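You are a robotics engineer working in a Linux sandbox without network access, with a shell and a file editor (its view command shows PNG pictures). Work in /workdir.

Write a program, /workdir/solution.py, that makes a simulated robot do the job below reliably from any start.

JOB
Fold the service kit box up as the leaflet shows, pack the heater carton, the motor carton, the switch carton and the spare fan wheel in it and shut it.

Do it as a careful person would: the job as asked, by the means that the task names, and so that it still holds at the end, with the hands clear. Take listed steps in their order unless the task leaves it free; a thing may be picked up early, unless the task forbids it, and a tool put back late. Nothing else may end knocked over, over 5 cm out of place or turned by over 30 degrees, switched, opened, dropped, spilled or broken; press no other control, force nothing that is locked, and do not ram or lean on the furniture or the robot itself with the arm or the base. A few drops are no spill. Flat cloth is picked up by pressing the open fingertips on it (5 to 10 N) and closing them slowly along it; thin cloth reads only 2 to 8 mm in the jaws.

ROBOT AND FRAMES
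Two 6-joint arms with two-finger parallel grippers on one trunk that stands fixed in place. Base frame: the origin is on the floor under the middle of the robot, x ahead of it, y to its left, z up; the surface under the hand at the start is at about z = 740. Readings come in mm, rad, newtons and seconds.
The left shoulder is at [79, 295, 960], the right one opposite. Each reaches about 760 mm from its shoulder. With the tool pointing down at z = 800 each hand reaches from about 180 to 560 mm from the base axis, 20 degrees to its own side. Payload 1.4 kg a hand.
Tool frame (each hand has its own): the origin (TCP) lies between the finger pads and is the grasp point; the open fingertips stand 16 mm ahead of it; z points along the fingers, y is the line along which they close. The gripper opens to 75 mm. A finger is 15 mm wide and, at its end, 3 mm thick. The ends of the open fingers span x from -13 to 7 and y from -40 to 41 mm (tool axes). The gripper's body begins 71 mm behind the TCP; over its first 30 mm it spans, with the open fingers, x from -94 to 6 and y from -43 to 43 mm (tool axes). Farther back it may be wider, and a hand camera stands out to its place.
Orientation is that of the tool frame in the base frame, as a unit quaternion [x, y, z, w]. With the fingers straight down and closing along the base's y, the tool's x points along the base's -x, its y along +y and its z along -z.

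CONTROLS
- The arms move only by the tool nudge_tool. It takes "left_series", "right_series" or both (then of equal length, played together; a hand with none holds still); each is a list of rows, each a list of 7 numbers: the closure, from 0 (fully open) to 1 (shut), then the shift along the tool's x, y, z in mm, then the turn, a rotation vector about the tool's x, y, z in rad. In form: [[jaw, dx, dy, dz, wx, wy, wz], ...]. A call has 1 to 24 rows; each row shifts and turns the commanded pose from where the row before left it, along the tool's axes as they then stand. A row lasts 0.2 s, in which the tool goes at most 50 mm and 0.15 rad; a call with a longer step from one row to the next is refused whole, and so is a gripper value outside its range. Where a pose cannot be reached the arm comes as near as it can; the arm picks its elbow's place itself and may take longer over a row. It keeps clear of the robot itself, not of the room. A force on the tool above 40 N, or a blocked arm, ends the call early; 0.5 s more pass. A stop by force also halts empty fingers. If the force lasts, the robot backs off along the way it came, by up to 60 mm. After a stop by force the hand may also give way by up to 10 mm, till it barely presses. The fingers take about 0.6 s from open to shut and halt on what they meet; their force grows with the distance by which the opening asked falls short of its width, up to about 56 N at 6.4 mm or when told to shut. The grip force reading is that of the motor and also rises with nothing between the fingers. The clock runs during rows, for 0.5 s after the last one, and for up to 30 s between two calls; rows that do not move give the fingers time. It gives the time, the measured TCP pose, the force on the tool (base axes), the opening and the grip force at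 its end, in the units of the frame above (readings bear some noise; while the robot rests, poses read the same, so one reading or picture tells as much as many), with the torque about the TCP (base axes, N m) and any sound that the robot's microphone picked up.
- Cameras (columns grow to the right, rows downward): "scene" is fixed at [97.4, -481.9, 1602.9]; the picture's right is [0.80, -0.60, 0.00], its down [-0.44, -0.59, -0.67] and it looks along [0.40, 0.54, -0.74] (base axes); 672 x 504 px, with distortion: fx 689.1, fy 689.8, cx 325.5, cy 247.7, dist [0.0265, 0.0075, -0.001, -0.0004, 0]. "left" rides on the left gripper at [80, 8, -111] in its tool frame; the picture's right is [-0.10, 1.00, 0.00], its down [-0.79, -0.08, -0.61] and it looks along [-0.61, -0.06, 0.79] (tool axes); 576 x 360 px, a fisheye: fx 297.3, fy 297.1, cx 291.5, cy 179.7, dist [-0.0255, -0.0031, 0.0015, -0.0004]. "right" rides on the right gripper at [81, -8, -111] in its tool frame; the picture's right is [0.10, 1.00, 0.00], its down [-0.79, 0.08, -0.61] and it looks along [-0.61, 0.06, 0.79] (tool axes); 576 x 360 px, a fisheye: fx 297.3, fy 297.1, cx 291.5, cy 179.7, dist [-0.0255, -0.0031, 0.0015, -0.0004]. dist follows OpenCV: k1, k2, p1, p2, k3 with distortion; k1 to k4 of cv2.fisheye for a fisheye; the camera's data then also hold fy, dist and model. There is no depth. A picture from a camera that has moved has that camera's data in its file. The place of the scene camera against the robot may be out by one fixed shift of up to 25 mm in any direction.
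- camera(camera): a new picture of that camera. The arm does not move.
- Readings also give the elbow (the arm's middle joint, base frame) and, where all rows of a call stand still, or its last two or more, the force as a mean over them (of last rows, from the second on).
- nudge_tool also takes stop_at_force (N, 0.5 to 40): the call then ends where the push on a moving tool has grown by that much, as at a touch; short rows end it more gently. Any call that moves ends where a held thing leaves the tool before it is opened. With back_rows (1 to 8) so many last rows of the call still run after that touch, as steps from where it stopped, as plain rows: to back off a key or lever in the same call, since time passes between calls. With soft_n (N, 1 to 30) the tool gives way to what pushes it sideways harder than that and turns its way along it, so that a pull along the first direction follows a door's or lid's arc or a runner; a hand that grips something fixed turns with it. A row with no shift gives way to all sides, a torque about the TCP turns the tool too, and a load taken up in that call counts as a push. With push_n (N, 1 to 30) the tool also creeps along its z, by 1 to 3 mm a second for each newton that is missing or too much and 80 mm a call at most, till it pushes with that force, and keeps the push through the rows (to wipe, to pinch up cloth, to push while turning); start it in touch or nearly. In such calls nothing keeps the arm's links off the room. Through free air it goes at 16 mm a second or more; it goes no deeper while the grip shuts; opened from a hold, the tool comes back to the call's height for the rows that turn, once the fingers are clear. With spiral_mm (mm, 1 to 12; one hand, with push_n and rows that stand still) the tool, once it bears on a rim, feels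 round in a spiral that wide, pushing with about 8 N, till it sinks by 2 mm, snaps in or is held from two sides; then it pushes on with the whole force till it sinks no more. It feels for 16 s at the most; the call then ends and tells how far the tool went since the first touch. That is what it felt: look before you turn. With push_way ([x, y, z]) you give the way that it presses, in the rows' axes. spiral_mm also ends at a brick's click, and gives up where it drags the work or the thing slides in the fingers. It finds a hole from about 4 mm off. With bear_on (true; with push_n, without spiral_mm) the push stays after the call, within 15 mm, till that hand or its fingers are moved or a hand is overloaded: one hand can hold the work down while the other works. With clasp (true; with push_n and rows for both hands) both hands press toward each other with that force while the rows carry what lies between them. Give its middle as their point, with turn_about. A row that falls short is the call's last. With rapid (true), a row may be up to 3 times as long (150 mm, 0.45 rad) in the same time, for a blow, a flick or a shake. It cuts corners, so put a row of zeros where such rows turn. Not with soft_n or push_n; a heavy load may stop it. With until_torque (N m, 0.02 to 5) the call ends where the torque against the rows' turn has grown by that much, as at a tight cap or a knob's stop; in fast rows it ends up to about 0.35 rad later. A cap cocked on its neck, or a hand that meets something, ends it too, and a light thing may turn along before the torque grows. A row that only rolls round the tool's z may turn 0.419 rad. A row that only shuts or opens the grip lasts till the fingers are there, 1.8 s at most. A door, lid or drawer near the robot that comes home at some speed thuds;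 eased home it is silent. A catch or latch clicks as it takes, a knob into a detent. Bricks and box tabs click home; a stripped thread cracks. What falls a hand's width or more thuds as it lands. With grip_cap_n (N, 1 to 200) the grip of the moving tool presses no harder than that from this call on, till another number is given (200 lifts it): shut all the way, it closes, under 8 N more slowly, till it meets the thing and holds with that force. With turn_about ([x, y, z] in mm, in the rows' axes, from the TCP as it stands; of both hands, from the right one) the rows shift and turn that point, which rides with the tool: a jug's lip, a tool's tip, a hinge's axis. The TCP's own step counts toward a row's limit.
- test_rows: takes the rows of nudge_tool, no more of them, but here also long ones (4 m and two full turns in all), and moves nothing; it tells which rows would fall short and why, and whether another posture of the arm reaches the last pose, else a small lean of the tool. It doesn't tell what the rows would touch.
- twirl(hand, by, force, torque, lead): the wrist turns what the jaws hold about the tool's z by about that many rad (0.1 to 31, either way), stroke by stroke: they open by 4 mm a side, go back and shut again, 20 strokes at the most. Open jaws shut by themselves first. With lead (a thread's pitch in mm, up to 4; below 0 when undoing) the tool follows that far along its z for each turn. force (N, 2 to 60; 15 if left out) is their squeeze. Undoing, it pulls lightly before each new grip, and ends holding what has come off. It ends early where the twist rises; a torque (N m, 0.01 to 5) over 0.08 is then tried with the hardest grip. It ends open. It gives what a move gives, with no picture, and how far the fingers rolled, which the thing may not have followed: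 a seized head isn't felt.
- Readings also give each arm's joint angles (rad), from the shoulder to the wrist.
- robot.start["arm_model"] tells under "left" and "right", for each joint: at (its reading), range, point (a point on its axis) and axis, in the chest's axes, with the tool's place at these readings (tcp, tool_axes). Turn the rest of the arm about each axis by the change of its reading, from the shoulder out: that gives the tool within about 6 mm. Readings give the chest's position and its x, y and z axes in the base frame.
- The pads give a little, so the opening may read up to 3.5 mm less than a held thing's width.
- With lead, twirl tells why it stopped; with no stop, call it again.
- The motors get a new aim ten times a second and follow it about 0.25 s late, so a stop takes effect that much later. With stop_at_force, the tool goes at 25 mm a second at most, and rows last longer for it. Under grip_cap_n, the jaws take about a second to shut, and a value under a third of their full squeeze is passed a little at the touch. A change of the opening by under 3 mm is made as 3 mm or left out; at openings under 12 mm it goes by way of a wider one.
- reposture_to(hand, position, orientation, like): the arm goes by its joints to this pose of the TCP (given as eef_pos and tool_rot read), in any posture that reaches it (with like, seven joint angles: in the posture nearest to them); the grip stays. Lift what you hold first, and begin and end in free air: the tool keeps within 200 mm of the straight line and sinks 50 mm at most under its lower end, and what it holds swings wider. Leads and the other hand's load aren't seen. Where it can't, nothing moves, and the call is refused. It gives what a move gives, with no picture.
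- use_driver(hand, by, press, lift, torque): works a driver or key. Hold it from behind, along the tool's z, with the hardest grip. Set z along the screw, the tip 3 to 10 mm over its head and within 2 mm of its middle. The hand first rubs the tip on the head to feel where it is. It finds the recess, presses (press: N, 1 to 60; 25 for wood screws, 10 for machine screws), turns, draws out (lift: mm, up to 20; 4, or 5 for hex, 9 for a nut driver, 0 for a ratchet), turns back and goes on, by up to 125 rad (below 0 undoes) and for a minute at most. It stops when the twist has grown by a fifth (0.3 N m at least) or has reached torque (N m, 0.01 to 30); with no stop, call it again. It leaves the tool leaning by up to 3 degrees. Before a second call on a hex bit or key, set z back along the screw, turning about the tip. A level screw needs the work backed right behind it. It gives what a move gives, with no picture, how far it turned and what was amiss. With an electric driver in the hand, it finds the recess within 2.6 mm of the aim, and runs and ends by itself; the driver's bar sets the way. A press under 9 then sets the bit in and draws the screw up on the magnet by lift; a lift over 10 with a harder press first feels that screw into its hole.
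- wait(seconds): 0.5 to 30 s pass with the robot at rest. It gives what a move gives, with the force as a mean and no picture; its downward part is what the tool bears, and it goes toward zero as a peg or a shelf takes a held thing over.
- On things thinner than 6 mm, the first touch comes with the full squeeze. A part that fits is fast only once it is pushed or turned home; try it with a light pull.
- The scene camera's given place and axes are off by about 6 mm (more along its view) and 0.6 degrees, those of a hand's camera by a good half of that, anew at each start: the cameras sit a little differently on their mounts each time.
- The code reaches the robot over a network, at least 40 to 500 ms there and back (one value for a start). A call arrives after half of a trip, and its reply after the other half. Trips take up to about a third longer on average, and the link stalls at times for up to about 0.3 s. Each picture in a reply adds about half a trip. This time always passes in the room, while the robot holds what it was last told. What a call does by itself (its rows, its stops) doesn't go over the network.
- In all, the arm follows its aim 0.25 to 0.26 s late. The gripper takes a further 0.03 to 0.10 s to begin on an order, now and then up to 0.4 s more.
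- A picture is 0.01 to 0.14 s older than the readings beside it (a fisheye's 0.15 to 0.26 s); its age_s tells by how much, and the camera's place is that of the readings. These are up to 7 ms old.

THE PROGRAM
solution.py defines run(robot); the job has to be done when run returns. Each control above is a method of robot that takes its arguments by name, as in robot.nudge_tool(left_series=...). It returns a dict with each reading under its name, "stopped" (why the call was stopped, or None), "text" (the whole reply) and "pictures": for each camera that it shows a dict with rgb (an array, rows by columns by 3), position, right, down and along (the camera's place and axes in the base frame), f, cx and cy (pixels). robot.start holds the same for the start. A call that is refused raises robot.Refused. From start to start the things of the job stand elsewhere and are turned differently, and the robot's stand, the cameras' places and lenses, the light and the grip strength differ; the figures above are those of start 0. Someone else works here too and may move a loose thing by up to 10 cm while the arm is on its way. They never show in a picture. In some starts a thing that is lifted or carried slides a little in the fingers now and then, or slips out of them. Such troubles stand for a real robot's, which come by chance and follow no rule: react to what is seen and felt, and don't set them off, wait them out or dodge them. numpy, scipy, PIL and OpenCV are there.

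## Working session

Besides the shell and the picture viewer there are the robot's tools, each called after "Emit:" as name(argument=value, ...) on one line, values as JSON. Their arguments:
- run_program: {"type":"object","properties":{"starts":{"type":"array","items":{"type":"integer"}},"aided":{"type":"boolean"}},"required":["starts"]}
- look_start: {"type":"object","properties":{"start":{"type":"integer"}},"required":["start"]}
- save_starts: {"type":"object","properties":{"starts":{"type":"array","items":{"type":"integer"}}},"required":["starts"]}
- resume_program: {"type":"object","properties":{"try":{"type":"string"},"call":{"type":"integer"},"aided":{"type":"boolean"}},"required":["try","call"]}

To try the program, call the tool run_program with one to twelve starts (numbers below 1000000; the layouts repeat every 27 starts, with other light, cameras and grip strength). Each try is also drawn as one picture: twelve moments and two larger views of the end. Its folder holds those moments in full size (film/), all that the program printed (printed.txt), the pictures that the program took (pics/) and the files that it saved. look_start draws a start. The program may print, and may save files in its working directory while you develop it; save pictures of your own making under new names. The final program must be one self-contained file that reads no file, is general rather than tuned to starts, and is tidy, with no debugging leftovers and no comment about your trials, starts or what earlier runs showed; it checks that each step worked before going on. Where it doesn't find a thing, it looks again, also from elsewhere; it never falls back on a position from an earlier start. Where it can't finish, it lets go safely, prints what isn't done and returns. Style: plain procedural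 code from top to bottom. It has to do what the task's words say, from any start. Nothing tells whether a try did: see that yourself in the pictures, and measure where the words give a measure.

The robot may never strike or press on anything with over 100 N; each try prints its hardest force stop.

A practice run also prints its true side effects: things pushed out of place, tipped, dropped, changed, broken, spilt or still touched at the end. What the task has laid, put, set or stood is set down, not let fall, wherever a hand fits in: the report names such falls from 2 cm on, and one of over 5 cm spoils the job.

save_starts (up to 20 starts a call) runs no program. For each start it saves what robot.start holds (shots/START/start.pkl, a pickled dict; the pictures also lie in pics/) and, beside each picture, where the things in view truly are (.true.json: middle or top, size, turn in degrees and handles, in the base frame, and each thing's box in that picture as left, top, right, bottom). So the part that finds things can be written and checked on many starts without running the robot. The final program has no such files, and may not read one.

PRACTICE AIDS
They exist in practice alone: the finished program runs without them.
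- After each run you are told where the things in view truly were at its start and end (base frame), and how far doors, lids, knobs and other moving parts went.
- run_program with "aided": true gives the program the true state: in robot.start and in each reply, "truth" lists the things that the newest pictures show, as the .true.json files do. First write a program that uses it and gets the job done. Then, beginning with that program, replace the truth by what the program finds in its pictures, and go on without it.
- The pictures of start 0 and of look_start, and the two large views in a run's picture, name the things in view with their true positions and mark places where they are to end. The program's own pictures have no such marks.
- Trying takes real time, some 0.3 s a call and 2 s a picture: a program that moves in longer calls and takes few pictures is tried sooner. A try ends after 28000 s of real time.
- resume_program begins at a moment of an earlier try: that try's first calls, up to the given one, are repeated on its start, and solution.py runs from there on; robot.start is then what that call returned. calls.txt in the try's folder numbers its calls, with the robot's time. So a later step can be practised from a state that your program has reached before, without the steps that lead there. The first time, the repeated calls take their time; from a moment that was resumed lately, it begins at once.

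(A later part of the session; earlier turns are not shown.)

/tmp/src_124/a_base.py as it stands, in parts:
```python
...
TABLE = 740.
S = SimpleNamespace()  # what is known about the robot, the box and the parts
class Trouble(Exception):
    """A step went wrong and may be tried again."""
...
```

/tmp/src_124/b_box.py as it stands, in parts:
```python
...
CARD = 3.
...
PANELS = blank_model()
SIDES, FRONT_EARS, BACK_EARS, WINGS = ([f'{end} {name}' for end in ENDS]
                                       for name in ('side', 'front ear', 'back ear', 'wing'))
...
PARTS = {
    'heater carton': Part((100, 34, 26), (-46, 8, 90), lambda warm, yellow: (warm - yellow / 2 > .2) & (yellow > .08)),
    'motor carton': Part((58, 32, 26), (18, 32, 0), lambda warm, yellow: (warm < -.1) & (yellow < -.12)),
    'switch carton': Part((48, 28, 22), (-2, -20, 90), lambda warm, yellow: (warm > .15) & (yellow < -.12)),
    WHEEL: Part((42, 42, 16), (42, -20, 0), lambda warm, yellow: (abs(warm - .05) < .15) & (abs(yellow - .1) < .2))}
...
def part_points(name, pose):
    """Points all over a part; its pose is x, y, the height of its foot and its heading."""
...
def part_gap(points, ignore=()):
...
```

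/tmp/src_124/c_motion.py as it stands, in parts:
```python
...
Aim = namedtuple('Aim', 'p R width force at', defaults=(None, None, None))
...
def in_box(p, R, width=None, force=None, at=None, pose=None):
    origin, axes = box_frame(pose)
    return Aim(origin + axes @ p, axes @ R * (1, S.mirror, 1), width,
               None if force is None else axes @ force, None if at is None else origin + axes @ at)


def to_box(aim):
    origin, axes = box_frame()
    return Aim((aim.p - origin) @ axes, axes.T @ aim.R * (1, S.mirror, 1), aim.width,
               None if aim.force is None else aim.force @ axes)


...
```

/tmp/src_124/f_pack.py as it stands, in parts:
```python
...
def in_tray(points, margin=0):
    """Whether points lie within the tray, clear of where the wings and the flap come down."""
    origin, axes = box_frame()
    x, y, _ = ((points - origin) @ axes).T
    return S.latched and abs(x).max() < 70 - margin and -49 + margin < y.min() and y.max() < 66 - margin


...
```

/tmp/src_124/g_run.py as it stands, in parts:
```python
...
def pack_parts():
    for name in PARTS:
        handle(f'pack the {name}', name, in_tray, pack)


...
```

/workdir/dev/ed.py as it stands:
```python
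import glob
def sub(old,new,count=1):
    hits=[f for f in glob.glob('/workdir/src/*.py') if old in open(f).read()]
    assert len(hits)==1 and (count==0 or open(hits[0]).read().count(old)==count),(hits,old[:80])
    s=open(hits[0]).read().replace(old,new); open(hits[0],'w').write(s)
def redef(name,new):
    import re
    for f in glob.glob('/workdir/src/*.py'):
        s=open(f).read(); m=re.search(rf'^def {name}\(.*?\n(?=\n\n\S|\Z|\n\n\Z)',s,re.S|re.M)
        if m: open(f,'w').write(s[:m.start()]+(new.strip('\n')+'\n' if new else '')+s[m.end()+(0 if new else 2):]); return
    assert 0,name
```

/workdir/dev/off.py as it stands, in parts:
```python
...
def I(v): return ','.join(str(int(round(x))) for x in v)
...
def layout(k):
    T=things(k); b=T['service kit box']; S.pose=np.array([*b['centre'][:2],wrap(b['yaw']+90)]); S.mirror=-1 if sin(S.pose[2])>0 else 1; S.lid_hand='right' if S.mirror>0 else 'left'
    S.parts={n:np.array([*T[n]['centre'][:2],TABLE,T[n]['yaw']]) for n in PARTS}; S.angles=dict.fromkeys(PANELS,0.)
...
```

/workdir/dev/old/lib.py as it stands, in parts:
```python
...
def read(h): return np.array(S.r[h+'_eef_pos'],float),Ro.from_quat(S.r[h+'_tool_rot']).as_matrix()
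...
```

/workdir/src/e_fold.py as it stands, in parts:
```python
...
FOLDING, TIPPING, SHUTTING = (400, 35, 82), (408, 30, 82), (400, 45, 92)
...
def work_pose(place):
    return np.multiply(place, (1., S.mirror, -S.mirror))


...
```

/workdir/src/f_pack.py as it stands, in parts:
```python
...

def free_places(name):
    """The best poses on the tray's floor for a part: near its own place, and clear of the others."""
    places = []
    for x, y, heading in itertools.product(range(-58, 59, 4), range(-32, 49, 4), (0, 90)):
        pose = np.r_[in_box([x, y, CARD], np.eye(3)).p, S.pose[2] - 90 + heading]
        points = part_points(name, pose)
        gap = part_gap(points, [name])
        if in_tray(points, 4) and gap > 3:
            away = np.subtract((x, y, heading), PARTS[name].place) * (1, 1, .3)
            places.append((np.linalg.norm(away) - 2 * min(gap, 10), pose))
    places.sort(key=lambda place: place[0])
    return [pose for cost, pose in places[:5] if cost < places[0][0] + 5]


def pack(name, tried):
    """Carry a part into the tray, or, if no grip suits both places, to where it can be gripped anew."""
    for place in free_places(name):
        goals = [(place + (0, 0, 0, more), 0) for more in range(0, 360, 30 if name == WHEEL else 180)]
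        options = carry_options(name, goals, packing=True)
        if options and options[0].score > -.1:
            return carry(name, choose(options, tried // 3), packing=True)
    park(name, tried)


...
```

```bash
cd /workdir; grep -n "def ranked" -A42 src/c_motion.py; grep -n "def part_gap" -A16 src/*.py; grep -n "def part_points" -A14 src/*.py; grep -n "^PARTS" -B3 -A8 src/*.py; grep -n "def hand_points" -A16 src/*.py; cat src/g_run.py; cat dev/t_pack.py
```

```text
170:def ranked(candidates, ignore=(), depth=0, gap=None):
171-    """Options, best first, from (hand, aims, penalty, shape). The hand has to clear the parts, and with `gap`
172-    also the card from `depth` behind the fingertips on, but for what `ignore` names."""
173-    options = []
174-    for hand, aims, penalty, shape in candidates:
175-        least = .3
176-        for aim in aims:
177-            least = min(least, freedom(hand, aim)) if least > 0 else least
178-        if least > 0:
179-            options.append(Option(least - penalty, hand, aims, shape))
180-
181-    def fits(option):
182-        points = np.array([hand_points(aim.p, aim.R, aim.width or 0) for aim in option.aims])
183-        return part_gap(points.reshape(-1, 3), ignore) > 3 and (
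184-            gap is None or card_gap(points[:, HAND[:, 2] <= -depth].reshape(-1, 3), ignore) > gap)
185-
186-    return list(itertools.islice(filter(fits, sorted(options, key=lambda option: -option.score)), 250))
187-
188-
189-def passable(*options):
190-    """Ask the robot whether it can play these options one after the other."""
191-    rows, last = {hand: [] for hand in HANDS}, dict(S.sent)
192-    for _, hand, aims, _ in options:
193-        start, end = joints(hand, S.aim[hand]), joints(hand, aims[0])
194-        for aim in [corrected(hand, start + (end - start) * share) for share in (.33, .66)] + list(aims):
195-            rows[hand].append(row(last[hand], command(hand, aim), .5))
196-            rows[other(hand)].append([.5] + [0.] * 6)
197-            last[hand] = command(hand, aim)
198-    return 'fall short' not in call('test_rows', **{hand + '_series': rows[hand] for hand in HANDS})['text']
199-
200-
201-def choose(options, skip=0):
202-    """The best option that the robot can play; `skip` passes over those that have been tried."""
203-    playable = list(itertools.islice(filter(passable, options[:20]), skip + 1))
204-    if not playable:
205-        raise Trouble('no arm gets there')
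206-    return playable[-1]
207-
208-
209-def arm_gap(hand, aim):
210-    return apart(arm_balls(hand, aim.p, aim.R), arm_balls(other(hand), *actual(other(hand))[:2]))
211-
212-
src/b_box.py:104:def part_gap(points, ignore=()):
src/b_box.py-105-    gap = 40.
src/b_box.py-106-    for name, pose in S.parts.items():
src/b_box.py-107-        if name not in ignore:
src/b_box.py-108-            half = np.array(S.sizes[name]) / 2
src/b_box.py-109-            beyond = abs((points - pose[:3]) @ turn(UP, pose[3]) - UP * half[2]) - half
src/b_box.py-110-            gap = min(gap, np.linalg.norm(np.maximum(beyond, 0), axis=1).min())
src/b_box.py-111-    return gap
src/b_box.py-112-
src/b_box.py-113-
src/b_box.py:95:def part_points(name, pose):
src/b_box.py-96-    """Points all over a part; its pose is x, y, the height of its foot and its heading."""
src/b_box.py-97-    size = np.array(S.sizes[name])
src/b_box.py-98-    grid = np.array(list(itertools.product(*(np.linspace(-1, 1, length // 15 + 2) for length in size))))
src/b_box.py-99-    if name == WHEEL:
src/b_box.py-100-        grid[:, :2] /= np.maximum(1, np.hypot(*grid[:, :2].T))[:, None]
src/b_box.py-101-    return (grid + UP) * size / 2 @ turn(UP, pose[3]).T + pose[:3]
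src/b_box.py-102-
src/b_box.py-103-
src/b_box.py-104-def part_gap(points, ignore=()):
src/b_box.py-105-    gap = 40.
src/b_box.py-106-    for name, pose in S.parts.items():
src/b_box.py-107-        if name not in ignore:
src/b_box.py-108-            half = np.array(S.sizes[name]) / 2
src/b_box.py-109-            beyond = abs((points - pose[:3]) @ turn(UP, pose[3]) - UP * half[2]) - half
src/b_box.py-42-# In the order of packing: size, place in the box (x, y, turn), and colour by log(red/green) and log(green/blue).
src/b_box.py-43-Part = namedtuple('Part', 'size place colour')
src/b_box.py-44-WHEEL = 'spare fan wheel'
src/b_box.py:45:PARTS = {
src/b_box.py-46-    'heater carton': Part((100, 34, 26), (-46, 8, 90), lambda warm, yellow: (warm - yellow / 2 > .2) & (yellow > .08)),
src/b_box.py-47-    'motor carton': Part((58, 32, 26), (18, 32, 0), lambda warm, yellow: (warm < -.1) & (yellow < -.12)),
src/b_box.py-48-    'switch carton': Part((48, 28, 22), (-2, -20, 90), lambda warm, yellow: (warm > .15) & (yellow < -.12)),
src/b_box.py-49-    WHEEL: Part((42, 42, 16), (42, -20, 0), lambda warm, yellow: (abs(warm - .05) < .15) & (abs(yellow - .1) < .2))}
src/b_box.py-50-
src/b_box.py-51-
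src/b_box.py-52-def hinge_axis(name):
src/b_box.py-53-    return cross(PANELS[name].out, UP)
src/a_base.py:169:def hand_points(p, R, width):
src/a_base.py-170-    return p + (HAND[:, :3] + np.outer(HAND[:, 3], width * EY)) @ R.T
src/a_base.py-171-
src/a_base.py-172-
src/a_base.py-173-def arm_balls(hand, p, R):
src/a_base.py-174-    _, _, axes, places = forward(hand, inverse(hand, p, R)[0])
src/a_base.py-175-    across, swivel = axes[1], -axes[4]
src/a_base.py-176-    links = [frame(places[3] - places[2], cross(across, places[3] - places[2])),
src/a_base.py-177-             frame(places[4] - places[3], swivel), frame(R[:, 2], swivel), R]
src/a_base.py-178-    link = BALLS[:, 0]
src/a_base.py-179-    centres = np.array([places[3], places[4], places[4], p])[link]
src/a_base.py-180-    return np.c_[centres + np.einsum('kij,kj->ki', np.array(links)[link], BALLS[:, 1:4]), BALLS[:, 4]]
src/a_base.py-181-
src/a_base.py-182-
src/a_base.py-183-def apart(balls, others):
src/a_base.py-184-    return (cdist(balls[:, :3], others[:, :3]) - balls[:, 3, None] - others[:, 3]).min()
src/a_base.py-185-
# ---------------------------------------------------------------- the job

def begin(robot):
    S.robot, S.reply, S.carried, S.clicked, S.latched = robot, robot.start, None, False, False
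    S.errors, S.usual_errors, S.sightings = *({hand: np.zeros(9) for hand in HANDS} for _ in range(2)), []
    S.sent = {hand: reading(hand) for hand in HANDS}
    S.aim = {hand: actual(hand)._replace(width=75) for hand in HANDS}
    S.jaws = dict.fromkeys(HANDS, 0.)
    S.mount = {hand: given_mount(hand) for hand in HANDS}
    S.pose, S.place, S.mirror, S.angles = np.array([450., 0, -90]), None, 1, dict.fromkeys(PANELS, 0.)
    S.creased, S.parts, S.sizes = {}, {}, {name: part.size for name, part in PARTS.items()}


def raise_side(name, tried):
    ratchet(choose(scoop_options(name, (0, -35, 35), HANDS), tried), 60)


def raise_inner_wall(name, tried):
    ratchet(choose(scoop_options(name, (0, -15, 15), HANDS, (42, 36)), tried), 22)


def raise_lid_panel(name, tried):
    offsets = (0, -35, 35) if name == 'flap' else (0, 14)
    ratchet(with_hold(scoop_options(name, offsets, [S.lid_hand]), TRAY_SPOTS, tried), 58)


def raise_first_side():
    """The first side is the handle by which the blank is brought to the working place."""
    scores = [max([-1] + [option.score for option in scoop_options(name, (0, -35, 35), HANDS)]) for name in SIDES]
    fold_to(SIDES[np.argmax(scores)], 52, raise_side)
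    work_at(FOLDING, 15)
    insist('measure the blank at the working place', lambda: S.sightings[1:], lambda _: calibrate(), 3)


def fold_sides():
    fold_to('inner', 17, raise_inner_wall)  # later the ears would be in the gripper's way
    for name in SIDES:
        fold_to(name, 52, raise_side)
    for name in SIDES:
        fold_to(name, 69, crease_side, wanted=90)


def fold_ears():
    for name in BACK_EARS + FRONT_EARS:
        fold_to(name, 70, fold_ear)
    for name in SIDES:
        fold_to(name, 68, nudge_side, wanted=74)


def fold_front_wall():
    work_on_box('lock the front wall', lambda: S.latched, roll_front_wall)
    for name in BACK_EARS:
        fold_to(name, 83, lambda name, tried: fold_ear(name, tried, 172), wanted=88)


def fold_back_wall():
    work_at(TIPPING, 15)
    work_on_box('fold the back wall', lambda: S.angles['back'] > 20, crease_back_wall)
    work_on_box('lay the lid flat', lambda: S.angles['back'] < 9, flatten_lid)


def fold_wings_and_flap():
    for name, place in zip(WINGS, (TIPPING, SHUTTING)):
        work_at(place, 15)
        fold_to(name, 52, raise_lid_panel)
        fold_to(name, 92, iron_wing, wanted=130)
    fold_to('flap', 52, raise_lid_panel)
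    for name, place in zip(WINGS, (TIPPING, SHUTTING)):
        if S.angles[name] < 87:  # a crease goes on springing back for a while
            work_at(place, 15)
            fold_to(name, 90, iron_wing)


def pack_parts():
    for name in PARTS:
        handle(f'pack the {name}', name, in_tray, pack)


def shut_box():
    centre_box(SHUTTING, 25)
    insist('shut the lid', is_shut, shut_lid, 5)


STEPS = (('find the blank and the parts', survey),
         ('clear the table round the blank', clear_table),
         ('raise the first side', raise_first_side),
         ('fold the sides', fold_sides),
         ('fold the ears', fold_ears),
         ('fold the front wall', fold_front_wall),
         ('fold the back wall', fold_back_wall),
         ('fold the wings and the flap', fold_wings_and_flap),
         ('pack the parts', pack_parts),
         ('shut the box', shut_box))


def run(robot):
    begin(robot)
    for index, (_, step) in enumerate(STEPS):
        try:
            step()
        except (Trouble, GiveUp) as reason:
            back_off()
            print(f'Stopped ({reason}). Not done: ' + ', '.join(task for task, _ in STEPS[index:]) + '.')
            return
    print('The box is folded, packed and shut.')
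exec(open('/workdir/dev/off.py').read())
EDGE=[570,570,420,520,570,420,470,620,620,420,570,620,470,620,570,420,520,620,620,420,620,620,420,570,520,570,570]
def table_is_free(p): return p[:,0].min()>325 and p[:,0].max()<640 and p[:,1].max()<EDGE[k]-24 and p[:,1].min()>EDGE[k]-995
def print(*a,**kw):
    if 'Could not' not in str(a[0]): sys.stdout.write(' '.join(map(str,a))+chr(10)); sys.stdout.flush()
def choose(o,skip=0):
    if not o: raise Trouble('none')
    return o[0]
def carry(name,o,packing=False): out.append(f"{name[:2]}{'P'+I(to_box(Aim(o.shape[2][:3],np.eye(3))).p[:2]) if packing else '>'+I(o.shape[2][[0,1,3]])}:{o.hand[0]}{o.score:.2f}"+('xy'[int(abs(to_box(o.aims[3]).R[1,1])>.7)]+str(round(np.degrees(np.arccos(-o.aims[3].R[2,2]))))if packing else '')); S.parts[name]=o.shape[2]
class Done(Exception): pass
_rake=rake
def travel(hand,aim): raise Done(hand)
def rake(name,tried):
    global choose
    c=choose; got=[]
    def choose(o,skip=0): got.append(c(o)); return got[0]
    try: _rake(name,tried)
    except Done: o=got[0]; S.parts[name][:2]+=(o.aims[3].p-o.aims[2].p)[:2]; out.append(f'{name[:2]} RAKE {o.shape} {o.score:.2f}')
    finally: choose=c
def back_off(): out.append('T')
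def review(*a): pass
for k in map(int,sys.argv[1:]) if sys.argv[1:] else range(27):
    layout(k); S.latched=False; out=[]; t=time.time()
    try:
        clear_table(); out.append('|')
        S.pose=work_pose(SHUTTING); S.latched=True; S.angles.update({n:89 for n in PANELS},back=4,lid=0,flap=60); S.angles.update(dict.fromkeys(WINGS,99))
        pack_parts()
    except GiveUp as e: out.append(f'GIVEUP {e}')
    print(k,*out,f'{time.time()-t:.0f}s',flush=True)
```

```bash
cd /workdir; nproc; cat > dev/t_mc.py <<'EOF'
exec(open('/workdir/dev/off.py').read())
EDGE=[570,570,420,520,570,420,470,620,620,420,570,620,470,620,570,420,520,620,620,420,620,620,420,570,520,570,570]
def table_is_free(p): return p[:,0].min()>325 and p[:,0].max()<640 and p[:,1].max()<EDGE[k]-24 and p[:,1].min()>EDGE[k]-995
def print(*a,**kw):
    if 'Could not' not in str(a[0]): sys.stdout.write(' '.join(map(str,a))+chr(10)); sys.stdout.flush()
def choose(o,skip=0):
    if not o: raise Trouble('none')
    return o[0]
def carry(name,o,packing=False):
    g=o.shape[2]+rng.normal(size=4)*(SIG,SIG,0,2.5)*packing
    out.append(f"{name[:2]}{'P'+I(to_box(Aim(o.shape[2][:3],np.eye(3))).p[:2])+'='+I(to_box(Aim(g[:3],np.eye(3))).p[:2]) if packing else '>'}"+('xy'[int(abs(to_box(o.aims[3]).R[1,1])>.7)]+str(round(np.degrees(np.arccos(-o.aims[3].R[2,2]))))if packing else '')); S.parts[name]=g
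def rake(name,tried): S.parts[name][0]-=80
def park(name,tried):
    out.append(name[:2]+'>'); side=np.sign(S.parts[name][1]) or 1
    S.parts[name]=np.array([rng.choice([435.,490]),side*rng.choice([350.,400,450]),TABLE,rng.choice([0.,180])])
def back_off(): out.append('T')
def review(*a): pass
SIG=float(sys.argv[1])
for seed in map(int,sys.argv[2:]):
    rng=np.random.default_rng(seed); k=seed%27
    layout(k); out=[]; t=time.time()
    S.parts={n:np.array([rng.uniform(400,540),(-S.mirror if rng.random()<.0 else rng.choice([-1,1]))*(300+60*i),TABLE,rng.uniform(0,360)]) for i,n in enumerate(PARTS)}
    try:
        S.pose=work_pose(SHUTTING)+rng.normal(size=3)*(6,6,3); S.latched=True; S.angles.update({n:89 for n in PANELS},back=4,lid=0,flap=60); S.angles.update(dict.fromkeys(WINGS,99))
        pack_parts()
    except GiveUp as e: out.append(f'GIVEUP {e}')
    print(seed,S.mirror,*out,f'{time.time()-t:.0f}s',flush=True)
EOF
export OMP_NUM_THREADS=1; (timeout 500 python3 dev/t_mc.py 2.5 $(seq 0 24) > /tmp/p1.txt & timeout 500 python3 dev/t_mc.py 2.5 $(seq 25 49) > /tmp/p2.txt; wait); cat /tmp/p1.txt /tmp/p2.txt | cut -c1-200
```

```text
2
0 1 heP-46,8=-45,7x15 moP18,32=14,33y0 swP2,-20=2,-18x0 spP46,-20=45,-18y0 2s
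1 1 heP-46,8=-45,10x30 moP18,32=19,29y0 swP2,-20=7,-19x15 spP46,-20=46,-25y15 2s
2 1 heP-46,8=-44,8x30 moP18,32=18,31y0 swP2,-20=0,-25x15 sw> swP2,-20=2,-23x0 spP46,-20=45,-20y0 2s
3 1 heP-46,8=-45,6x30 moP18,32=14,31y0 swP-2,-20=-3,-25x30 spP42,-20=39,-18y0 2s
4 1 heP-46,8=-49,8x15 moP18,32=20,31y0 swP-2,-20=3,-19x15 spP46,-20=51,-18y0 spP46,-20=44,-21y0 2s
5 1 heP-46,8=-43,10x15 moP18,32=17,32y0 swP2,-20=0,-16x15 spP42,-20=42,-17y0 2s
6 1 heP-46,8=-49,5x0 moP18,32=14,34y15 swP-2,-20=-3,-16x15 spP42,-20=44,-23y15 1s
7 1 heP-46,8=-45,13x0 moP18,32=18,35y0 swP-2,-20=-2,-14x15 spP42,-20=41,-16y15 2s
8 -1 heP-46,8=-50,6x0 moP18,32=17,28y15 swP-2,-20=-1,-20x15 spP46,-20=42,-22x0 2s
9 1 heP-46,8=-50,9x30 moP18,32=17,36y0 swP-2,-20=-1,-22x15 spP42,-20=45,-21y15 2s
10 -1 heP-46,8=-41,8x30 moP18,32=21,30y0 swP6,-20=11,-21x15 sp> sp> sp> sp> sp> sp> sp> sp> sp> sp> sp> sp> GIVEUP pack the spare fan wheel 3s
11 1 he> he> he> he> he> heP-46,8=-44,9x0 moP18,32=18,30x15 swP-2,-20=-3,-22x15 spP42,-20=39,-19y15 3s
12 -1 heP-46,8=-48,8x15 moP18,32=19,31y0 swP-2,-20=0,-21x0 spP42,-20=46,-18y0 2s
13 1 heP-46,8=-41,4x30 moP18,32=17,27y0 sw> sw> sw> sw> sw> sw> sw> sw> sw> sw> sw> sw> GIVEUP pack the switch carton 4s
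14 1 heP-46,8=-47,13x30 moP18,32=17,33y0 swP2,-20=2,-21x0 spP46,-20=48,-22y0 2s
15 1 he> heP-46,8=-50,6x30 heP-46,8=-42,8x15 moP18,32=20,32y0 swP6,-20=12,-22x15 sp> sp> sp> sp> sp> sp> sp> sp> sp> sp> sp> sp> GIVEUP pack the spare fan wheel 4s
16 -1 heP-46,8=-47,9x15 moP18,32=16,28y0 swP-2,-20=-2,-19x15 spP42,-20=45,-18y15 1s
17 -1 heP-46,8=-49,8x15 moP18,32=15,35y0 swP-2,-20=-3,-21x0 spP42,-20=47,-25y0 1s
18 1 heP-46,8=-45,8x15 moP18,32=18,34y15 swP2,-20=2,-20x15 spP46,-20=44,-20y15 1s
19 1 heP-46,8=-43,7x30 moP18,32=15,31y0 swP2,-20=2,-16x30 spP46,-20=47,-21y0 1s
20 -1 heP-46,8=-46,7x30 moP18,32=15,29y0 swP2,-20=9,-23x15 sp> sp> sp> sp> sp> sp> sp> sp> sp> sp> sp> sp> GIVEUP pack the spare fan wheel 23s
21 1 heP-46,8=-49,11x30 moP18,32=18,34y0 swP-2,-20=-4,-20x0 spP42,-20=41,-21y0 1s
22 -1 heP-46,8=-42,5x30 moP18,32=21,34y0 swP2,-20=4,-15x15 spP46,-20=48,-15y15 2s
23 -1 heP-46,8=-45,7x0 moP18,32=19,30y0 swP2,-20=2,-17x15 spP46,-20=39,-22y0 2s
24 1 heP-46,8=-44,8x0 moP18,32=21,31y0 swP2,-20=1,-23x15 spP46,-20=49,-19y0 spP46,-20=43,-18y0 2s
25 1 heP-46,8=-45,9x30 moP18,32=18,33y0 swP2,-20=2,-15x15 spP46,-20=45,-18y15 1s
26 1 heP-46,8=-42,13x15 moP18,32=17,34y0 swP2,-20=1,-17x15 spP46,-20=46,-25y0 2s
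27 1 heP-46,8=-47,8x15 moP18,32=19,31x0 swP-2,-20=-5,-14x0 spP42,-20=42,-18y0 2s
28 1 heP-46,8=-47,2x15 moP18,32=24,30y0 swP-2,-20=-7,-16x0 spP42,-20=39,-21x0 2s
29 1 heP-46,8=-44,7x30 moP18,32=16,24y0 swP2,-20=7,-15x15 spP46,-20=45,-20y15 2s
30 1 heP-46,8=-51,8x30 moP18,32=22,31y0 swP-2,-20=2,-20x0 spP46,-20=48,-19y0 1s
31 1 heP-46,8=-45,9x15 moP18,32=18,32y0 swP2,-20=5,-17x0 spP46,-20=44,-18y15 1s
32 1 heP-46,8=-47,10x30 moP18,32=19,32y0 swP-2,-20=-1,-22x15 spP42,-20=44,-27y15 2s
33 1 heP-46,8=-46,7x0 moP18,32=16,35y0 swP-2,-20=-3,-16x0 spP42,-20=46,-22y0 2s
34 1 heP-46,8=-45,6x15 moP18,32=18,33y0 swP2,-20=0,-23x15 spP46,-20=46,-23y0 2s
35 -1 heP-46,8=-44,10x30 moP18,32=19,30y0 swP2,-20=2,-24x15 swP2,-20=3,-16x0 spP46,-20=44,-16y15 2s
36 1 heP-46,8=-43,7x30 moP18,32=18,32y0 swP2,-20=3,-20x15 spP46,-20=45,-23y15 2s
37 -1 heP-46,8=-48,10x0 moP18,32=18,32y0 swP-2,-20=-2,-24x15 spP42,-20=37,-20y0 2s
38 1 heP-46,8=-45,13x30 moP18,32=21,33y0 swP2,-20=3,-23x0 spP46,-20=45,-19y0 2s
39 -1 heP-46,8=-48,6x30 moP18,32=19,32y0 swP-2,-20=1,-20x0 spP46,-20=46,-17y15 2s
40 1 heP-46,8=-47,8x15 moP18,32=15,30y0 swP-2,-20=-1,-19x0 spP42,-20=42,-18y0 2s
41 1 heP-46,8=-44,8x15 moP18,32=16,33x0 swP2,-20=0,-18x0 spP46,-20=46,-20y0 2s
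42 1 heP-46,8=-44,6x30 moP18,32=20,29y0 swP2,-20=3,-21x0 spP46,-20=45,-25y15 2s
43 -1 heP-46,8=-47,7x30 moP18,32=20,28y0 swP-2,-20=-3,-18x15 spP42,-20=47,-19y15 1s
44 -1 heP-46,8=-47,9x30 moP18,32=20,31y0 swP-2,-20=-4,-22x15 spP42,-20=42,-21y15 2s
45 1 heP-46,8=-48,9x15 moP18,32=20,36y0 swP-2,-20=-2,-15x0 spP42,-20=43,-18y0 1s
46 1 heP-46,8=-43,8x15 moP18,32=21,33y15 swP2,-20=5,-20x15 spP46,-20=51,-19y0 spP46,-20=43,-18y0 2s
47 -1 heP-46,8=-43,8x15 moP18,32=16,34y0 swP-2,-20=-4,-22x30 spP42,-20=38,-19y0 1s
48 1 heP-46,8=-48,5x0 moP18,32=18,32y0 swP-2,-20=0,-20x0 spP42,-20=36,-19y15 1s
49 -1 heP-46,8=-45,7x15 moP18,32=19,32y0 swP-2,-20=-6,-15x15 spP42,-20=39,-22y0 1s
```

```bash
cd /workdir; grep -n "def see_part" -A26 src/d_vision.py; grep -n "def sight_part" -A50 src/d_vision.py; grep -n "def insist" -A22 src/*.py; grep -n "^HAND\b\|^HAND =" -B6 -A8 src/a_base.py; sed -n 1,41p src/b_box.py
```

```text
429:def see_part(name, views):
430-    """Note where a part lies, or forget it if the pictures do not show it. A fainter sight will do in its old place."""
431-    merit, pose, size = sight_part(name, views)
432-    before = S.parts.pop(name, None)
433-    if merit > .35 or merit > .15 and before is not None and np.linalg.norm((pose - before)[:2]) < 25:
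434-        if before is not None:
435-            pose[3] = before[3] + wrap(pose[3] - before[3], 180) * (name != WHEEL)
436-        S.parts[name], S.sizes[name] = pose, size
437-    return name in S.parts
438-
439-
440-def table_edge(side):
441-    """How far the table reaches to one side. The floor has its colour, but begins with a step in brightness."""
442-    ys, steps = np.arange(300, 700, 2.), 0
443-    points = np.dstack(np.broadcast_arrays(np.arange(330, 640, 4.)[:, None], ys * side, TABLE))
444-    for view in S.first_views:
445-        near, far = (project(view, camera_of(view), points + gap * side * EY) for gap in (-6, 6))
446-        other_things = np.minimum(sample(view.table, near), sample(view.table, far)) < .5
447-        step = np.ma.array(sample(view.shade, near) - sample(view.shade, far), mask=other_things)
448-        steps += np.ma.median(step, 0).filled(0) * (step.count(0) > 20)
449-    return side * ys[steps.argmax() if steps.max() > .2 else -1]
450-
451-
452-def table_is_free(points):
453-    """Whether the first pictures show bare table, or the blank on it, at and round these points."""
454-    ring = [(22 * cos(a), 22 * sin(a), 0) for a in range(0, 360, 45)]
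455-    points = (points[points[:, 2] < TABLE + 1, None] + ring).reshape(-1, 3)
411:def sight_part(name, views, foot=None):
412-    """The best sighting of a part in these pictures: merit, pose and size.
413-    A carton may lie on its side, and in the tray a part may lean on another one."""
414-    size = length, width, height = PARTS[name].size
415-    sightings = [(-.3, None, None)]
416-    for view in views:
417-        for pixels, free in colour_patches(name, view):
418-            points = seen_at(view, pixels, (foot or TABLE) + height)
419-            middle, extent = np.r_[points.mean(0), TABLE + CARD][None], np.ptp(points, axis=0).max()
420-            if 150 < middle[0, 0] < 900 and abs(middle[0, 1]) < 700 and .5 * width < extent < length + 70:
421-                level = foot or TABLE + CARD * (card_gap(middle) < 1)
422-                ways = [(size, level, 0)] + [((length, height, width), level, .15)] * (name != WHEEL)
423-                for shape, base, doubt in ways + [(size, level + 15, .3)] * int(in_tray(middle) and not foot):
424-                    merit, pose = fit_part(name, shape, view, pixels, free, base)
425-                    sightings.append((merit - doubt, pose, shape))
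426-    return max(sightings, key=lambda sighting: sighting[0])
427-
428-
429-def see_part(name, views):
430-    """Note where a part lies, or forget it if the pictures do not show it. A fainter sight will do in its old place."""
431-    merit, pose, size = sight_part(name, views)
432-    before = S.parts.pop(name, None)
433-    if merit > .35 or merit > .15 and before is not None and np.linalg.norm((pose - before)[:2]) < 25:
434-        if before is not None:
435-            pose[3] = before[3] + wrap(pose[3] - before[3], 180) * (name != WHEEL)
436-        S.parts[name], S.sizes[name] = pose, size
437-    return name in S.parts
438-
439-
440-def table_edge(side):
441-    """How far the table reaches to one side. The floor has its colour, but begins with a step in brightness."""
442-    ys, steps = np.arange(300, 700, 2.), 0
443-    points = np.dstack(np.broadcast_arrays(np.arange(330, 640, 4.)[:, None], ys * side, TABLE))
444-    for view in S.first_views:
445-        near, far = (project(view, camera_of(view), points + gap * side * EY) for gap in (-6, 6))
446-        other_things = np.minimum(sample(view.table, near), sample(view.table, far)) < .5
447-        step = np.ma.array(sample(view.shade, near) - sample(view.shade, far), mask=other_things)
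448-        steps += np.ma.median(step, 0).filled(0) * (step.count(0) > 20)
449-    return side * ys[steps.argmax() if steps.max() > .2 else -1]
450-
451-
452-def table_is_free(points):
453-    """Whether the first pictures show bare table, or the blank on it, at and round these points."""
454-    ring = [(22 * cos(a), 22 * sin(a), 0) for a in range(0, 360, 45)]
455-    points = (points[points[:, 2] < TABLE + 1, None] + ring).reshape(-1, 3)
456-    bare = np.max([sample(view.table + view.card, project(view, camera_of(view), points)) for view in S.first_views], 0)
457-    return S.edges[0] < points[:, 1].min() and points[:, 1].max() < S.edges[1] and bare.min() > .5
458-
459-
460-def scan_table(shift=0):
461-    """Pictures of the whole table within reach."""
src/e_fold.py:21:def insist(task, done, act, tries, anyway=False):
src/e_fold.py-22-    """Act until the task is seen to be done, and with `anyway` at least once. `act` is told how often it was tried."""
src/e_fold.py-23-    for tried in range(tries):
src/e_fold.py-24-        if not anyway and done():
src/e_fold.py-25-            return
src/e_fold.py-26-        try:
src/e_fold.py-27-            act(tried)
src/e_fold.py-28-            anyway = False
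src/e_fold.py-29-        except Trouble as trouble:
src/e_fold.py-30-            print(f'Could not {task} this time: {trouble}')
src/e_fold.py-31-            back_off()
src/e_fold.py-32-            if S.sightings:
src/e_fold.py-33-                review(PANELS)
src/e_fold.py-34-    if not done():
src/e_fold.py-35-        raise GiveUp(task)
src/e_fold.py-36-
src/e_fold.py-37-
src/e_fold.py-38-def work_on_box(task, done, act, anyway=False, end=0):
src/e_fold.py-39-    """Insist on a task at the working place. After a miss, an `end` of the box is brought toward easy reach."""
src/e_fold.py-40-    def attempt(tried):
src/e_fold.py-41-        if S.place is not None:
src/e_fold.py-42-            centre_box(np.add(S.place, (14 * end * (tried > 0), 0, 0)), 9 if tried else 24)
src/e_fold.py-43-        act(tried)
152-    points += [(36 * cos(a) - 44, 36 * sin(a), -z, 0) for z in (136, 161, 186, 211) for a in range(0, 360, 36)]
153-    points += [(x, 0, -141, 0) for x in (10, 30, 50)]
154-    points += [(x, y, z, 0) for x in (68, 88, 108) for y in (-26, 0, 26) for z in (-157, -137, -117)]
155-    return np.array(points)
156-
157-
158:HAND = hand_model()
159-SHUT_FINGERS = np.vstack([finger_points(2)[:99] * [1, side, 1] for side in (1, -1)])
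160-# Balls round the forearm (0), the two wrist links (1, 2) and the hand (3): link, centre, radius.
161-BALLS = np.array([
162-    (0, 0, 0, -200, 30), (0, 0, 0, -144, 30), (0, 0, 0, -80, 26), (1, 0, 0, -67, 49), (1, -75, -8, -16, 26),
163-    (1, -85, -13, 19, 13), (1, -85, 19, -15, 15), (1, -81, 13, 14, 17), (1, -50, 0, -2, 32), (2, -2, 0, 4, 36),
164-    (2, 0, 0, 60, 22), (3, -95, -52, -79, 12), (3, -95, 54, -82, 12), (3, -50, -50, -81, 9), (3, -50, 57, -71, 11),
165-    (3, -7, -64, -81, 7), (3, -3, 65, -81, 7), (3, -50, 0, -54, 12), (3, -8, 0, -26, 12), (3, 4, 0, -8, 15),
166-    (3, 93, 0, -143, 10), (3, 87, 0, -120, 7), (3, 35, 0, -133, 9)])
# ---------------------------------------------------------------- the box and the parts

Panel = namedtuple('Panel', 'parent hinge out length outline')
CARD = 3.
ENDS = {'near': 1, 'far': -1}


def blank_model():
    """The panels as they lie in the flat blank; each one folds up about its hinge."""
    panels = {}

    def add(name, parent, hinge, out, corners):
        outline = cv2.convexHull(np.float32(corners))[:, 0].astype(float)
        length = ((outline - hinge) @ out[:2]).max()
        panels[name] = Panel(parent, np.array([*hinge, CARD / 2]), out, length, outline)

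    for name, parent, start, end, widths in (
            ('floor', None, -69, 69, (86.5, 86.5)), ('front', 'floor', -69, -118, (87.5, 87.5)),
            ('top', 'front', -118, -125, (82.5, 82.5)), ('inner', 'top', -125, -170, (82, 80)),
            ('back', 'floor', 69, 118, (85.5, 85.5)), ('lid', 'back', 118, 246, (82, 82)),
            ('flap', 'lid', 246, 286, (77, 65.5))):
        corners = [(sign * x, y) for x, y in zip(widths, (start, end)) for sign in (1, -1)]
        add(name, parent, (0, start), EY * np.sign(end - start), corners)
    for end, sign in ENDS.items():
        for name, parent, hinge, out, corners in (
                ('side', 'floor', (86.5, 0), EX, [(86.5, -65.5), (135, -65.5), (135, 65.5), (86.5, 65.5)]),
                ('front ear', end + ' side', (106.5, -65.5), -EY,
                 [(89, -124), (123, -124), (133.5, -103), (133.5, -65.5), (89, -65.5)]),
                ('back ear', end + ' side', (106.5, 65.5), EY,
                 [(89, 65.5), (133.5, 65.5), (133.5, 101), (123, 122), (89, 122)]),
                ('wing', 'lid', (82, 196), EX,
                 [(82, 124), (91, 127), (101, 135), (112, 150), (122, 169), (122, 224), (82, 239)])):
            add(f'{end} {name}', parent, np.multiply(hinge, (sign, 1)), out * (sign, 1, 1),
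                np.multiply(corners, (sign, 1)))
    return panels


PANELS = blank_model()
SIDES, FRONT_EARS, BACK_EARS, WINGS = ([f'{end} {name}' for end in ENDS]
                                       for name in ('side', 'front ear', 'back ear', 'wing'))
LOCKED = {'front': 89, 'top': 86, 'inner': 94, **dict.fromkeys(SIDES + FRONT_EARS, 90)}  # by the front wall's tabs
```

```bash
cd /workdir; cat > /tmp/e.py <<'EOF'
exec(open('/workdir/dev/ed.py').read())
redef('free_places','''
def free_places(name, tried):
    """The best poses in the tray for a part, a wider choice with each try. It goes near its own place and clear of
    the others, or, if the floor is full, on top of one that leaves room under the lid."""
    floor = [np.r_[in_box([x, y, CARD], np.eye(3)).p, S.pose[2] - 90 + heading]
             for x, y, heading in itertools.product(range(-58, 59, 4), range(-32, 49, 4), (0, 90))]
    places = []
    for x, y, heading in itertools.product(range(-58, 59, 4), range(-32, 49, 4), (0, 90)):
        pass
''') if 0 else None
redef('free_places','''
def free_places(name, tried):
    """The best poses in the tray for a part, a wider choice with each try. It goes near its own place and clear of
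    the others, or, if the floor is full, on top of one that leaves room under the lid."""
    places = []
    for x, y, heading in itertools.product(range(-58, 59, 4), range(-32, 49, 4), (0, 90)):
        pose = np.r_[in_box([x, y, CARD], np.eye(3)).p, S.pose[2] - 90 + heading]
        points = part_points(name, pose)
        gap = part_gap(points, [name])
        if in_tray(points, 4) and gap > 3:
            away = np.subtract((x, y, heading), PARTS[name].place) * (1, 1, .3)
            places.append((np.linalg.norm(away) - 2 * min(gap, 10), pose))
    for below in S.parts:
        pose = S.parts[below] + (0, 0, S.sizes[below][2], 0)
        points = part_points(name, pose)
        if below != name and in_tray(points, 4) and points[:, 2].max() < TABLE + 47:
            places.append((S.sizes[below][1] / -10 + 3, pose))
    places.sort(key=lambda place: place[0])
    return [pose for cost, pose in places[:5 + 10 * tried] if cost < places[0][0] + 5 + 10 * tried]
''')
sub("places.append((S.sizes[below][1] / -10 + 3, pose))","places.append((0, pose))")
sub("for place in free_places(name):","for place in free_places(name, tried):")
EOF
python3 /tmp/e.py; sed -i 's/I(to_box(Aim(o.shape\[2\]\[:3\],np.eye(3))).p\[:2\])+.=./I(to_box(Aim(o.shape[2][:3],np.eye(3))).p)+"\/"+str(round(wrap(o.shape[2][3]-S.pose[2]+90,180)))+"="/' dev/t_mc.py; sed -i 's/+"\/"+str/+'"'\/'"'+str/; s/)))+"="+I/)))+'"'='"'+I/' dev/t_mc.py; grep -n "out.append(f" dev/t_mc.py
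export OMP_NUM_THREADS=1; (timeout 550 python3 dev/t_mc.py 3 $(seq 0 99) > /tmp/p1.txt & timeout 550 python3 dev/t_mc.py 3 $(seq 100 199) > /tmp/p2.txt; wait); cat /tmp/p1.txt /tmp/p2.txt > /tmp/p.txt; wc -l /tmp/p.txt; grep -c GIVEUP /tmp/p.txt; grep -E "GIVEUP|,2[59]/|sw> sw>|sp> sp>|mo> mo>" /tmp/p.txt | cut -c1-260 | head -60
```

```text
11:    out.append(f"{name[:2]}{'P'+I(to_box(Aim(o.shape[2][:3],np.eye(3))).p)+'/'+str(round(wrap(o.shape[2][3]-S.pose[2]+90,180)))+'='+I(to_box(Aim(g[:3],np.eye(3))).p[:2]) if packing else '>'}"+('xy'[int(abs(to_box(o.aims[3]).R[1,1])>.7)]+str(round(np.degrees(np.arccos(-o.aims[3].R[2,2]))))if packing else '')); S.parts[name]=g
26:    except GiveUp as e: out.append(f'GIVEUP {e}')
200 /tmp/p.txt
0
10 -1 heP-46,8,3/-90=-40,8x30 moP18,32,3/0=21,30y0 swP6,-20,3/-90=12,-21x15 spP-40,8,29/-2=-42,7y15 2s
13 1 heP-46,8,3/-90=-40,3x30 moP18,32,3/0=17,26y0 sw> swP6,-20,3/-90=2,-16x15 sp> sp> spP-40,3,29/-57=-39,0x0 10s
20 -1 heP-46,8,3/-90=-46,7x30 moP18,32,3/0=15,28y0 swP2,-20,3/-90=10,-24x15 spP15,28,29/-85=20,28x0 2s
29 1 heP-46,8,3/-90=-44,7x30 moP18,32,3/0=16,23y0 swP10,-20,3/0=16,-14y15 spP-44,7,29/32=-46,7y15 2s
50 -1 heP-46,8,3/-90=-47,7x15 moP18,32,3/0=19,23y0 swP6,-20,3/0=8,-19y15 spP19,23,29/88=18,24x0 2s
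71 -1 heP-46,8,3/-90=-45,9x30 moP18,32,3/0=15,29y0 swP2,-20,3/-90=2,-16x0 sp> spP-45,9,29/-62=-45,10x0 7s
97 -1 heP-46,8,3/-90=-46,7x30 moP18,32,3/0=16,36x0 sw> sw> swP2,-20,3/-90=8,-22x15 spP46,-20,3/0=42,-17y15 3s
131 -1 heP-46,8,3/-90=-39,14x30 moP18,32,3/0=19,33y0 swP6,-20,3/-90=9,-21x0 spP-39,14,29/-29=-44,19y15 2s
140 1 heP-46,8,3/-90=-45,8x15 moP18,32,3/0=20,32y0 swP-2,-20,3/-90=-6,-25x0 sw> sw> swP10,-20,3/0=8,-21x0 spP-45,8,29/89=-44,6x0 5s
141 1 heP-46,8,3/-90=-45,14x0 moP18,32,3/0=15,28y0 sw> sw> swP2,-20,3/-90=8,-18x0 spP46,-20,3/0=49,-21y0 2s
154 1 heP-46,8,3/-90=-40,6x0 moP18,32,3/0=15,34x0 swP6,-20,3/-90=9,-22x15 spP-40,6,29/-90=-46,4x30 1s
185 -1 heP-46,8,3/-90=-49,9x30 moP18,32,3/0=16,26x15 swP-2,-20,3/-90=0,-26x0 swP-2,-20,3/-90=1,-20x0 sp> spP16,26,29/5=14,23x0 7s
```

```bash
cd /workdir; cat dev/mk.sh; ls runs | tail -60 | tr '\n' ' '; ls runs/12[0-5]*/data.pkl; grep -n "def find_part" -A14 src/*.py; grep -n "def moved_with_box" -A10 src/*.py; grep -n "moved_with_box" src/*.py; cat dev/lg.sh
```

```text
#!/bin/bash
# mk.sh "SEE=0;UNTIL=99;HALT=0;FILM=()" [RUN[_start] call] [exp.py]
cd /workdir; cat src/[a-g]_*.py > solution.py; [ "$1" = final ] && exit
echo "SEE=0;UNTIL=99;HALT=0;FILM=();STATE=None;$1" >> solution.py
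if [ -n "$2" ]; then python3 - $2 $3 >> solution.py <<'P'
import sys,glob,base64
r=sys.argv[1].split('_'); d=glob.glob(f'runs/{int(r[0]):03d}_start'+(r[1] if r[1:] else '*'))[0]; print('STATE=',repr(base64.b64encode(open(f'{d}/state_c{sys.argv[2]}.pkl','rb').read()).decode()))
P
fi
cat dev/h.py $4 >> solution.py; python3 -c "import solution"
109_start12 109_start14 109_start2 110_start2 111_start2 112_start14 113_start1 113_start12 113_start16 113_start9 114_start3 114_start4 114_start6 114_start9 115_start4 116_start10 116_start11 116_start4 116_start5 117_start13 117_start15 117_start17 117_start18 118_start18 119_start19 119_start20 119_start21 119_start22 120_start22 121_start22 122_start22 123_start50 124_start108 124_start110 124_start115 124_start117 124_start119 124_start123 124_start126 124_start132 124_start133 124_start134 125_start110 125_start115 125_start116 125_start123 125_start126 125_start134 126_start136 126_start138 126_start141 126_start143 126_start145 126_start147 126_start149 126_start151 126_start152 126_start155 126_start157 126_start158 runs/120_start22/data.pkl
runs/121_start22/data.pkl
runs/122_start22/data.pkl
runs/125_start110/data.pkl
runs/125_start115/data.pkl
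runs/125_start116/data.pkl
runs/125_start123/data.pkl
runs/125_start126/data.pkl
runs/125_start134/data.pkl
src/d_vision.py:484:def find_part(name):
src/d_vision.py-485-    """Scan the table for a part, and take a close look at what may be that part."""
src/d_vision.py-486-    for shift in (0, 150, -130):
src/d_vision.py-487-        views = scan_table(shift)
src/d_vision.py-488-        glimpse = sight_part(name, views)[1]
src/d_vision.py-489-        if see_part(name, views) or glimpse is not None and see_part(name, [look_closely(glimpse[:3])]):
src/d_vision.py-490-            return
src/d_vision.py-491-    raise Trouble(f'the {name} is nowhere to be seen')
src/d_vision.py-492-
src/d_vision.py-493-
src/d_vision.py-494-# ---------------------------------------------------------------- the first look round
src/d_vision.py-495-
src/d_vision.py-496-def fit_blank(view, poses):
src/d_vision.py-497-    """The camera's pose and that of the blank as one picture shows its flat panels, and how well it bears them out."""
src/d_vision.py-498-    fits, flat = [], ~family([name for name in NAMES if S.angles[name]])
src/b_box.py:77:def moved_with_box(pose, before):
src/b_box.py-78-    """The pose of a part in the tray, from its pose when the box stood at `before`."""
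src/b_box.py-79-    origin, axes = box_frame(before)
src/b_box.py-80-    return np.r_[in_box((pose[:3] - origin) @ axes, axes).p, pose[3] + S.pose[2] - before[2]]
src/b_box.py-81-
src/b_box.py-82-
src/b_box.py-83-def card_gap(points, ignore=()):
src/b_box.py-84-    origin, axes = box_frame()
src/b_box.py-85-    points = (points - origin) @ axes
src/b_box.py-86-    gap = 40.
src/b_box.py-87-    for name, (R, shift) in folded(S.angles).items():
src/b_box.py:77:def moved_with_box(pose, before):
src/d_vision.py:315:    S.parts.update({name: moved_with_box(S.parts[name], before) for name in packed})
src/f_pack.py:62:    goal = moved_with_box(goal, before)
#!/bin/bash
# lg.sh [RUN [START]] ; V=1 shows moves; A=from call, N=lines
d=$(ls -d /workdir/runs/${1:+$(printf %03d $1)}*${2:+start$2} | tail -1)
awk -v a=${A:-0} -v v=${V:-0} '{ if (match($0,/^#[0-9]+/)) n=substr($0,2,RLENGTH-1)+0; if (n<a) next; if ($0 ~ /^#[0-9]/ && $0 !~ /STOP|>>/ && (v==0 || $2 ~ /^(travel|go_home|settle)/)) next; if (v==0 && $0 ~ /SEE#/ && $0 !~ /BAD|review/) next; print }' $d/log.txt | grep -v -E "${X:-^zzz}" | sed -E 's/ o0 g4.//g; s/ \| *$//; s/np.float64//g; s/:[0-9]+</</; s/<logged//; s/<finish//; s/\.0,/,/g' | cut -c1-${W:-150} | if [ -n "$A" ]; then head -${N:-60}; else tail -${N:-60}; fi
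```

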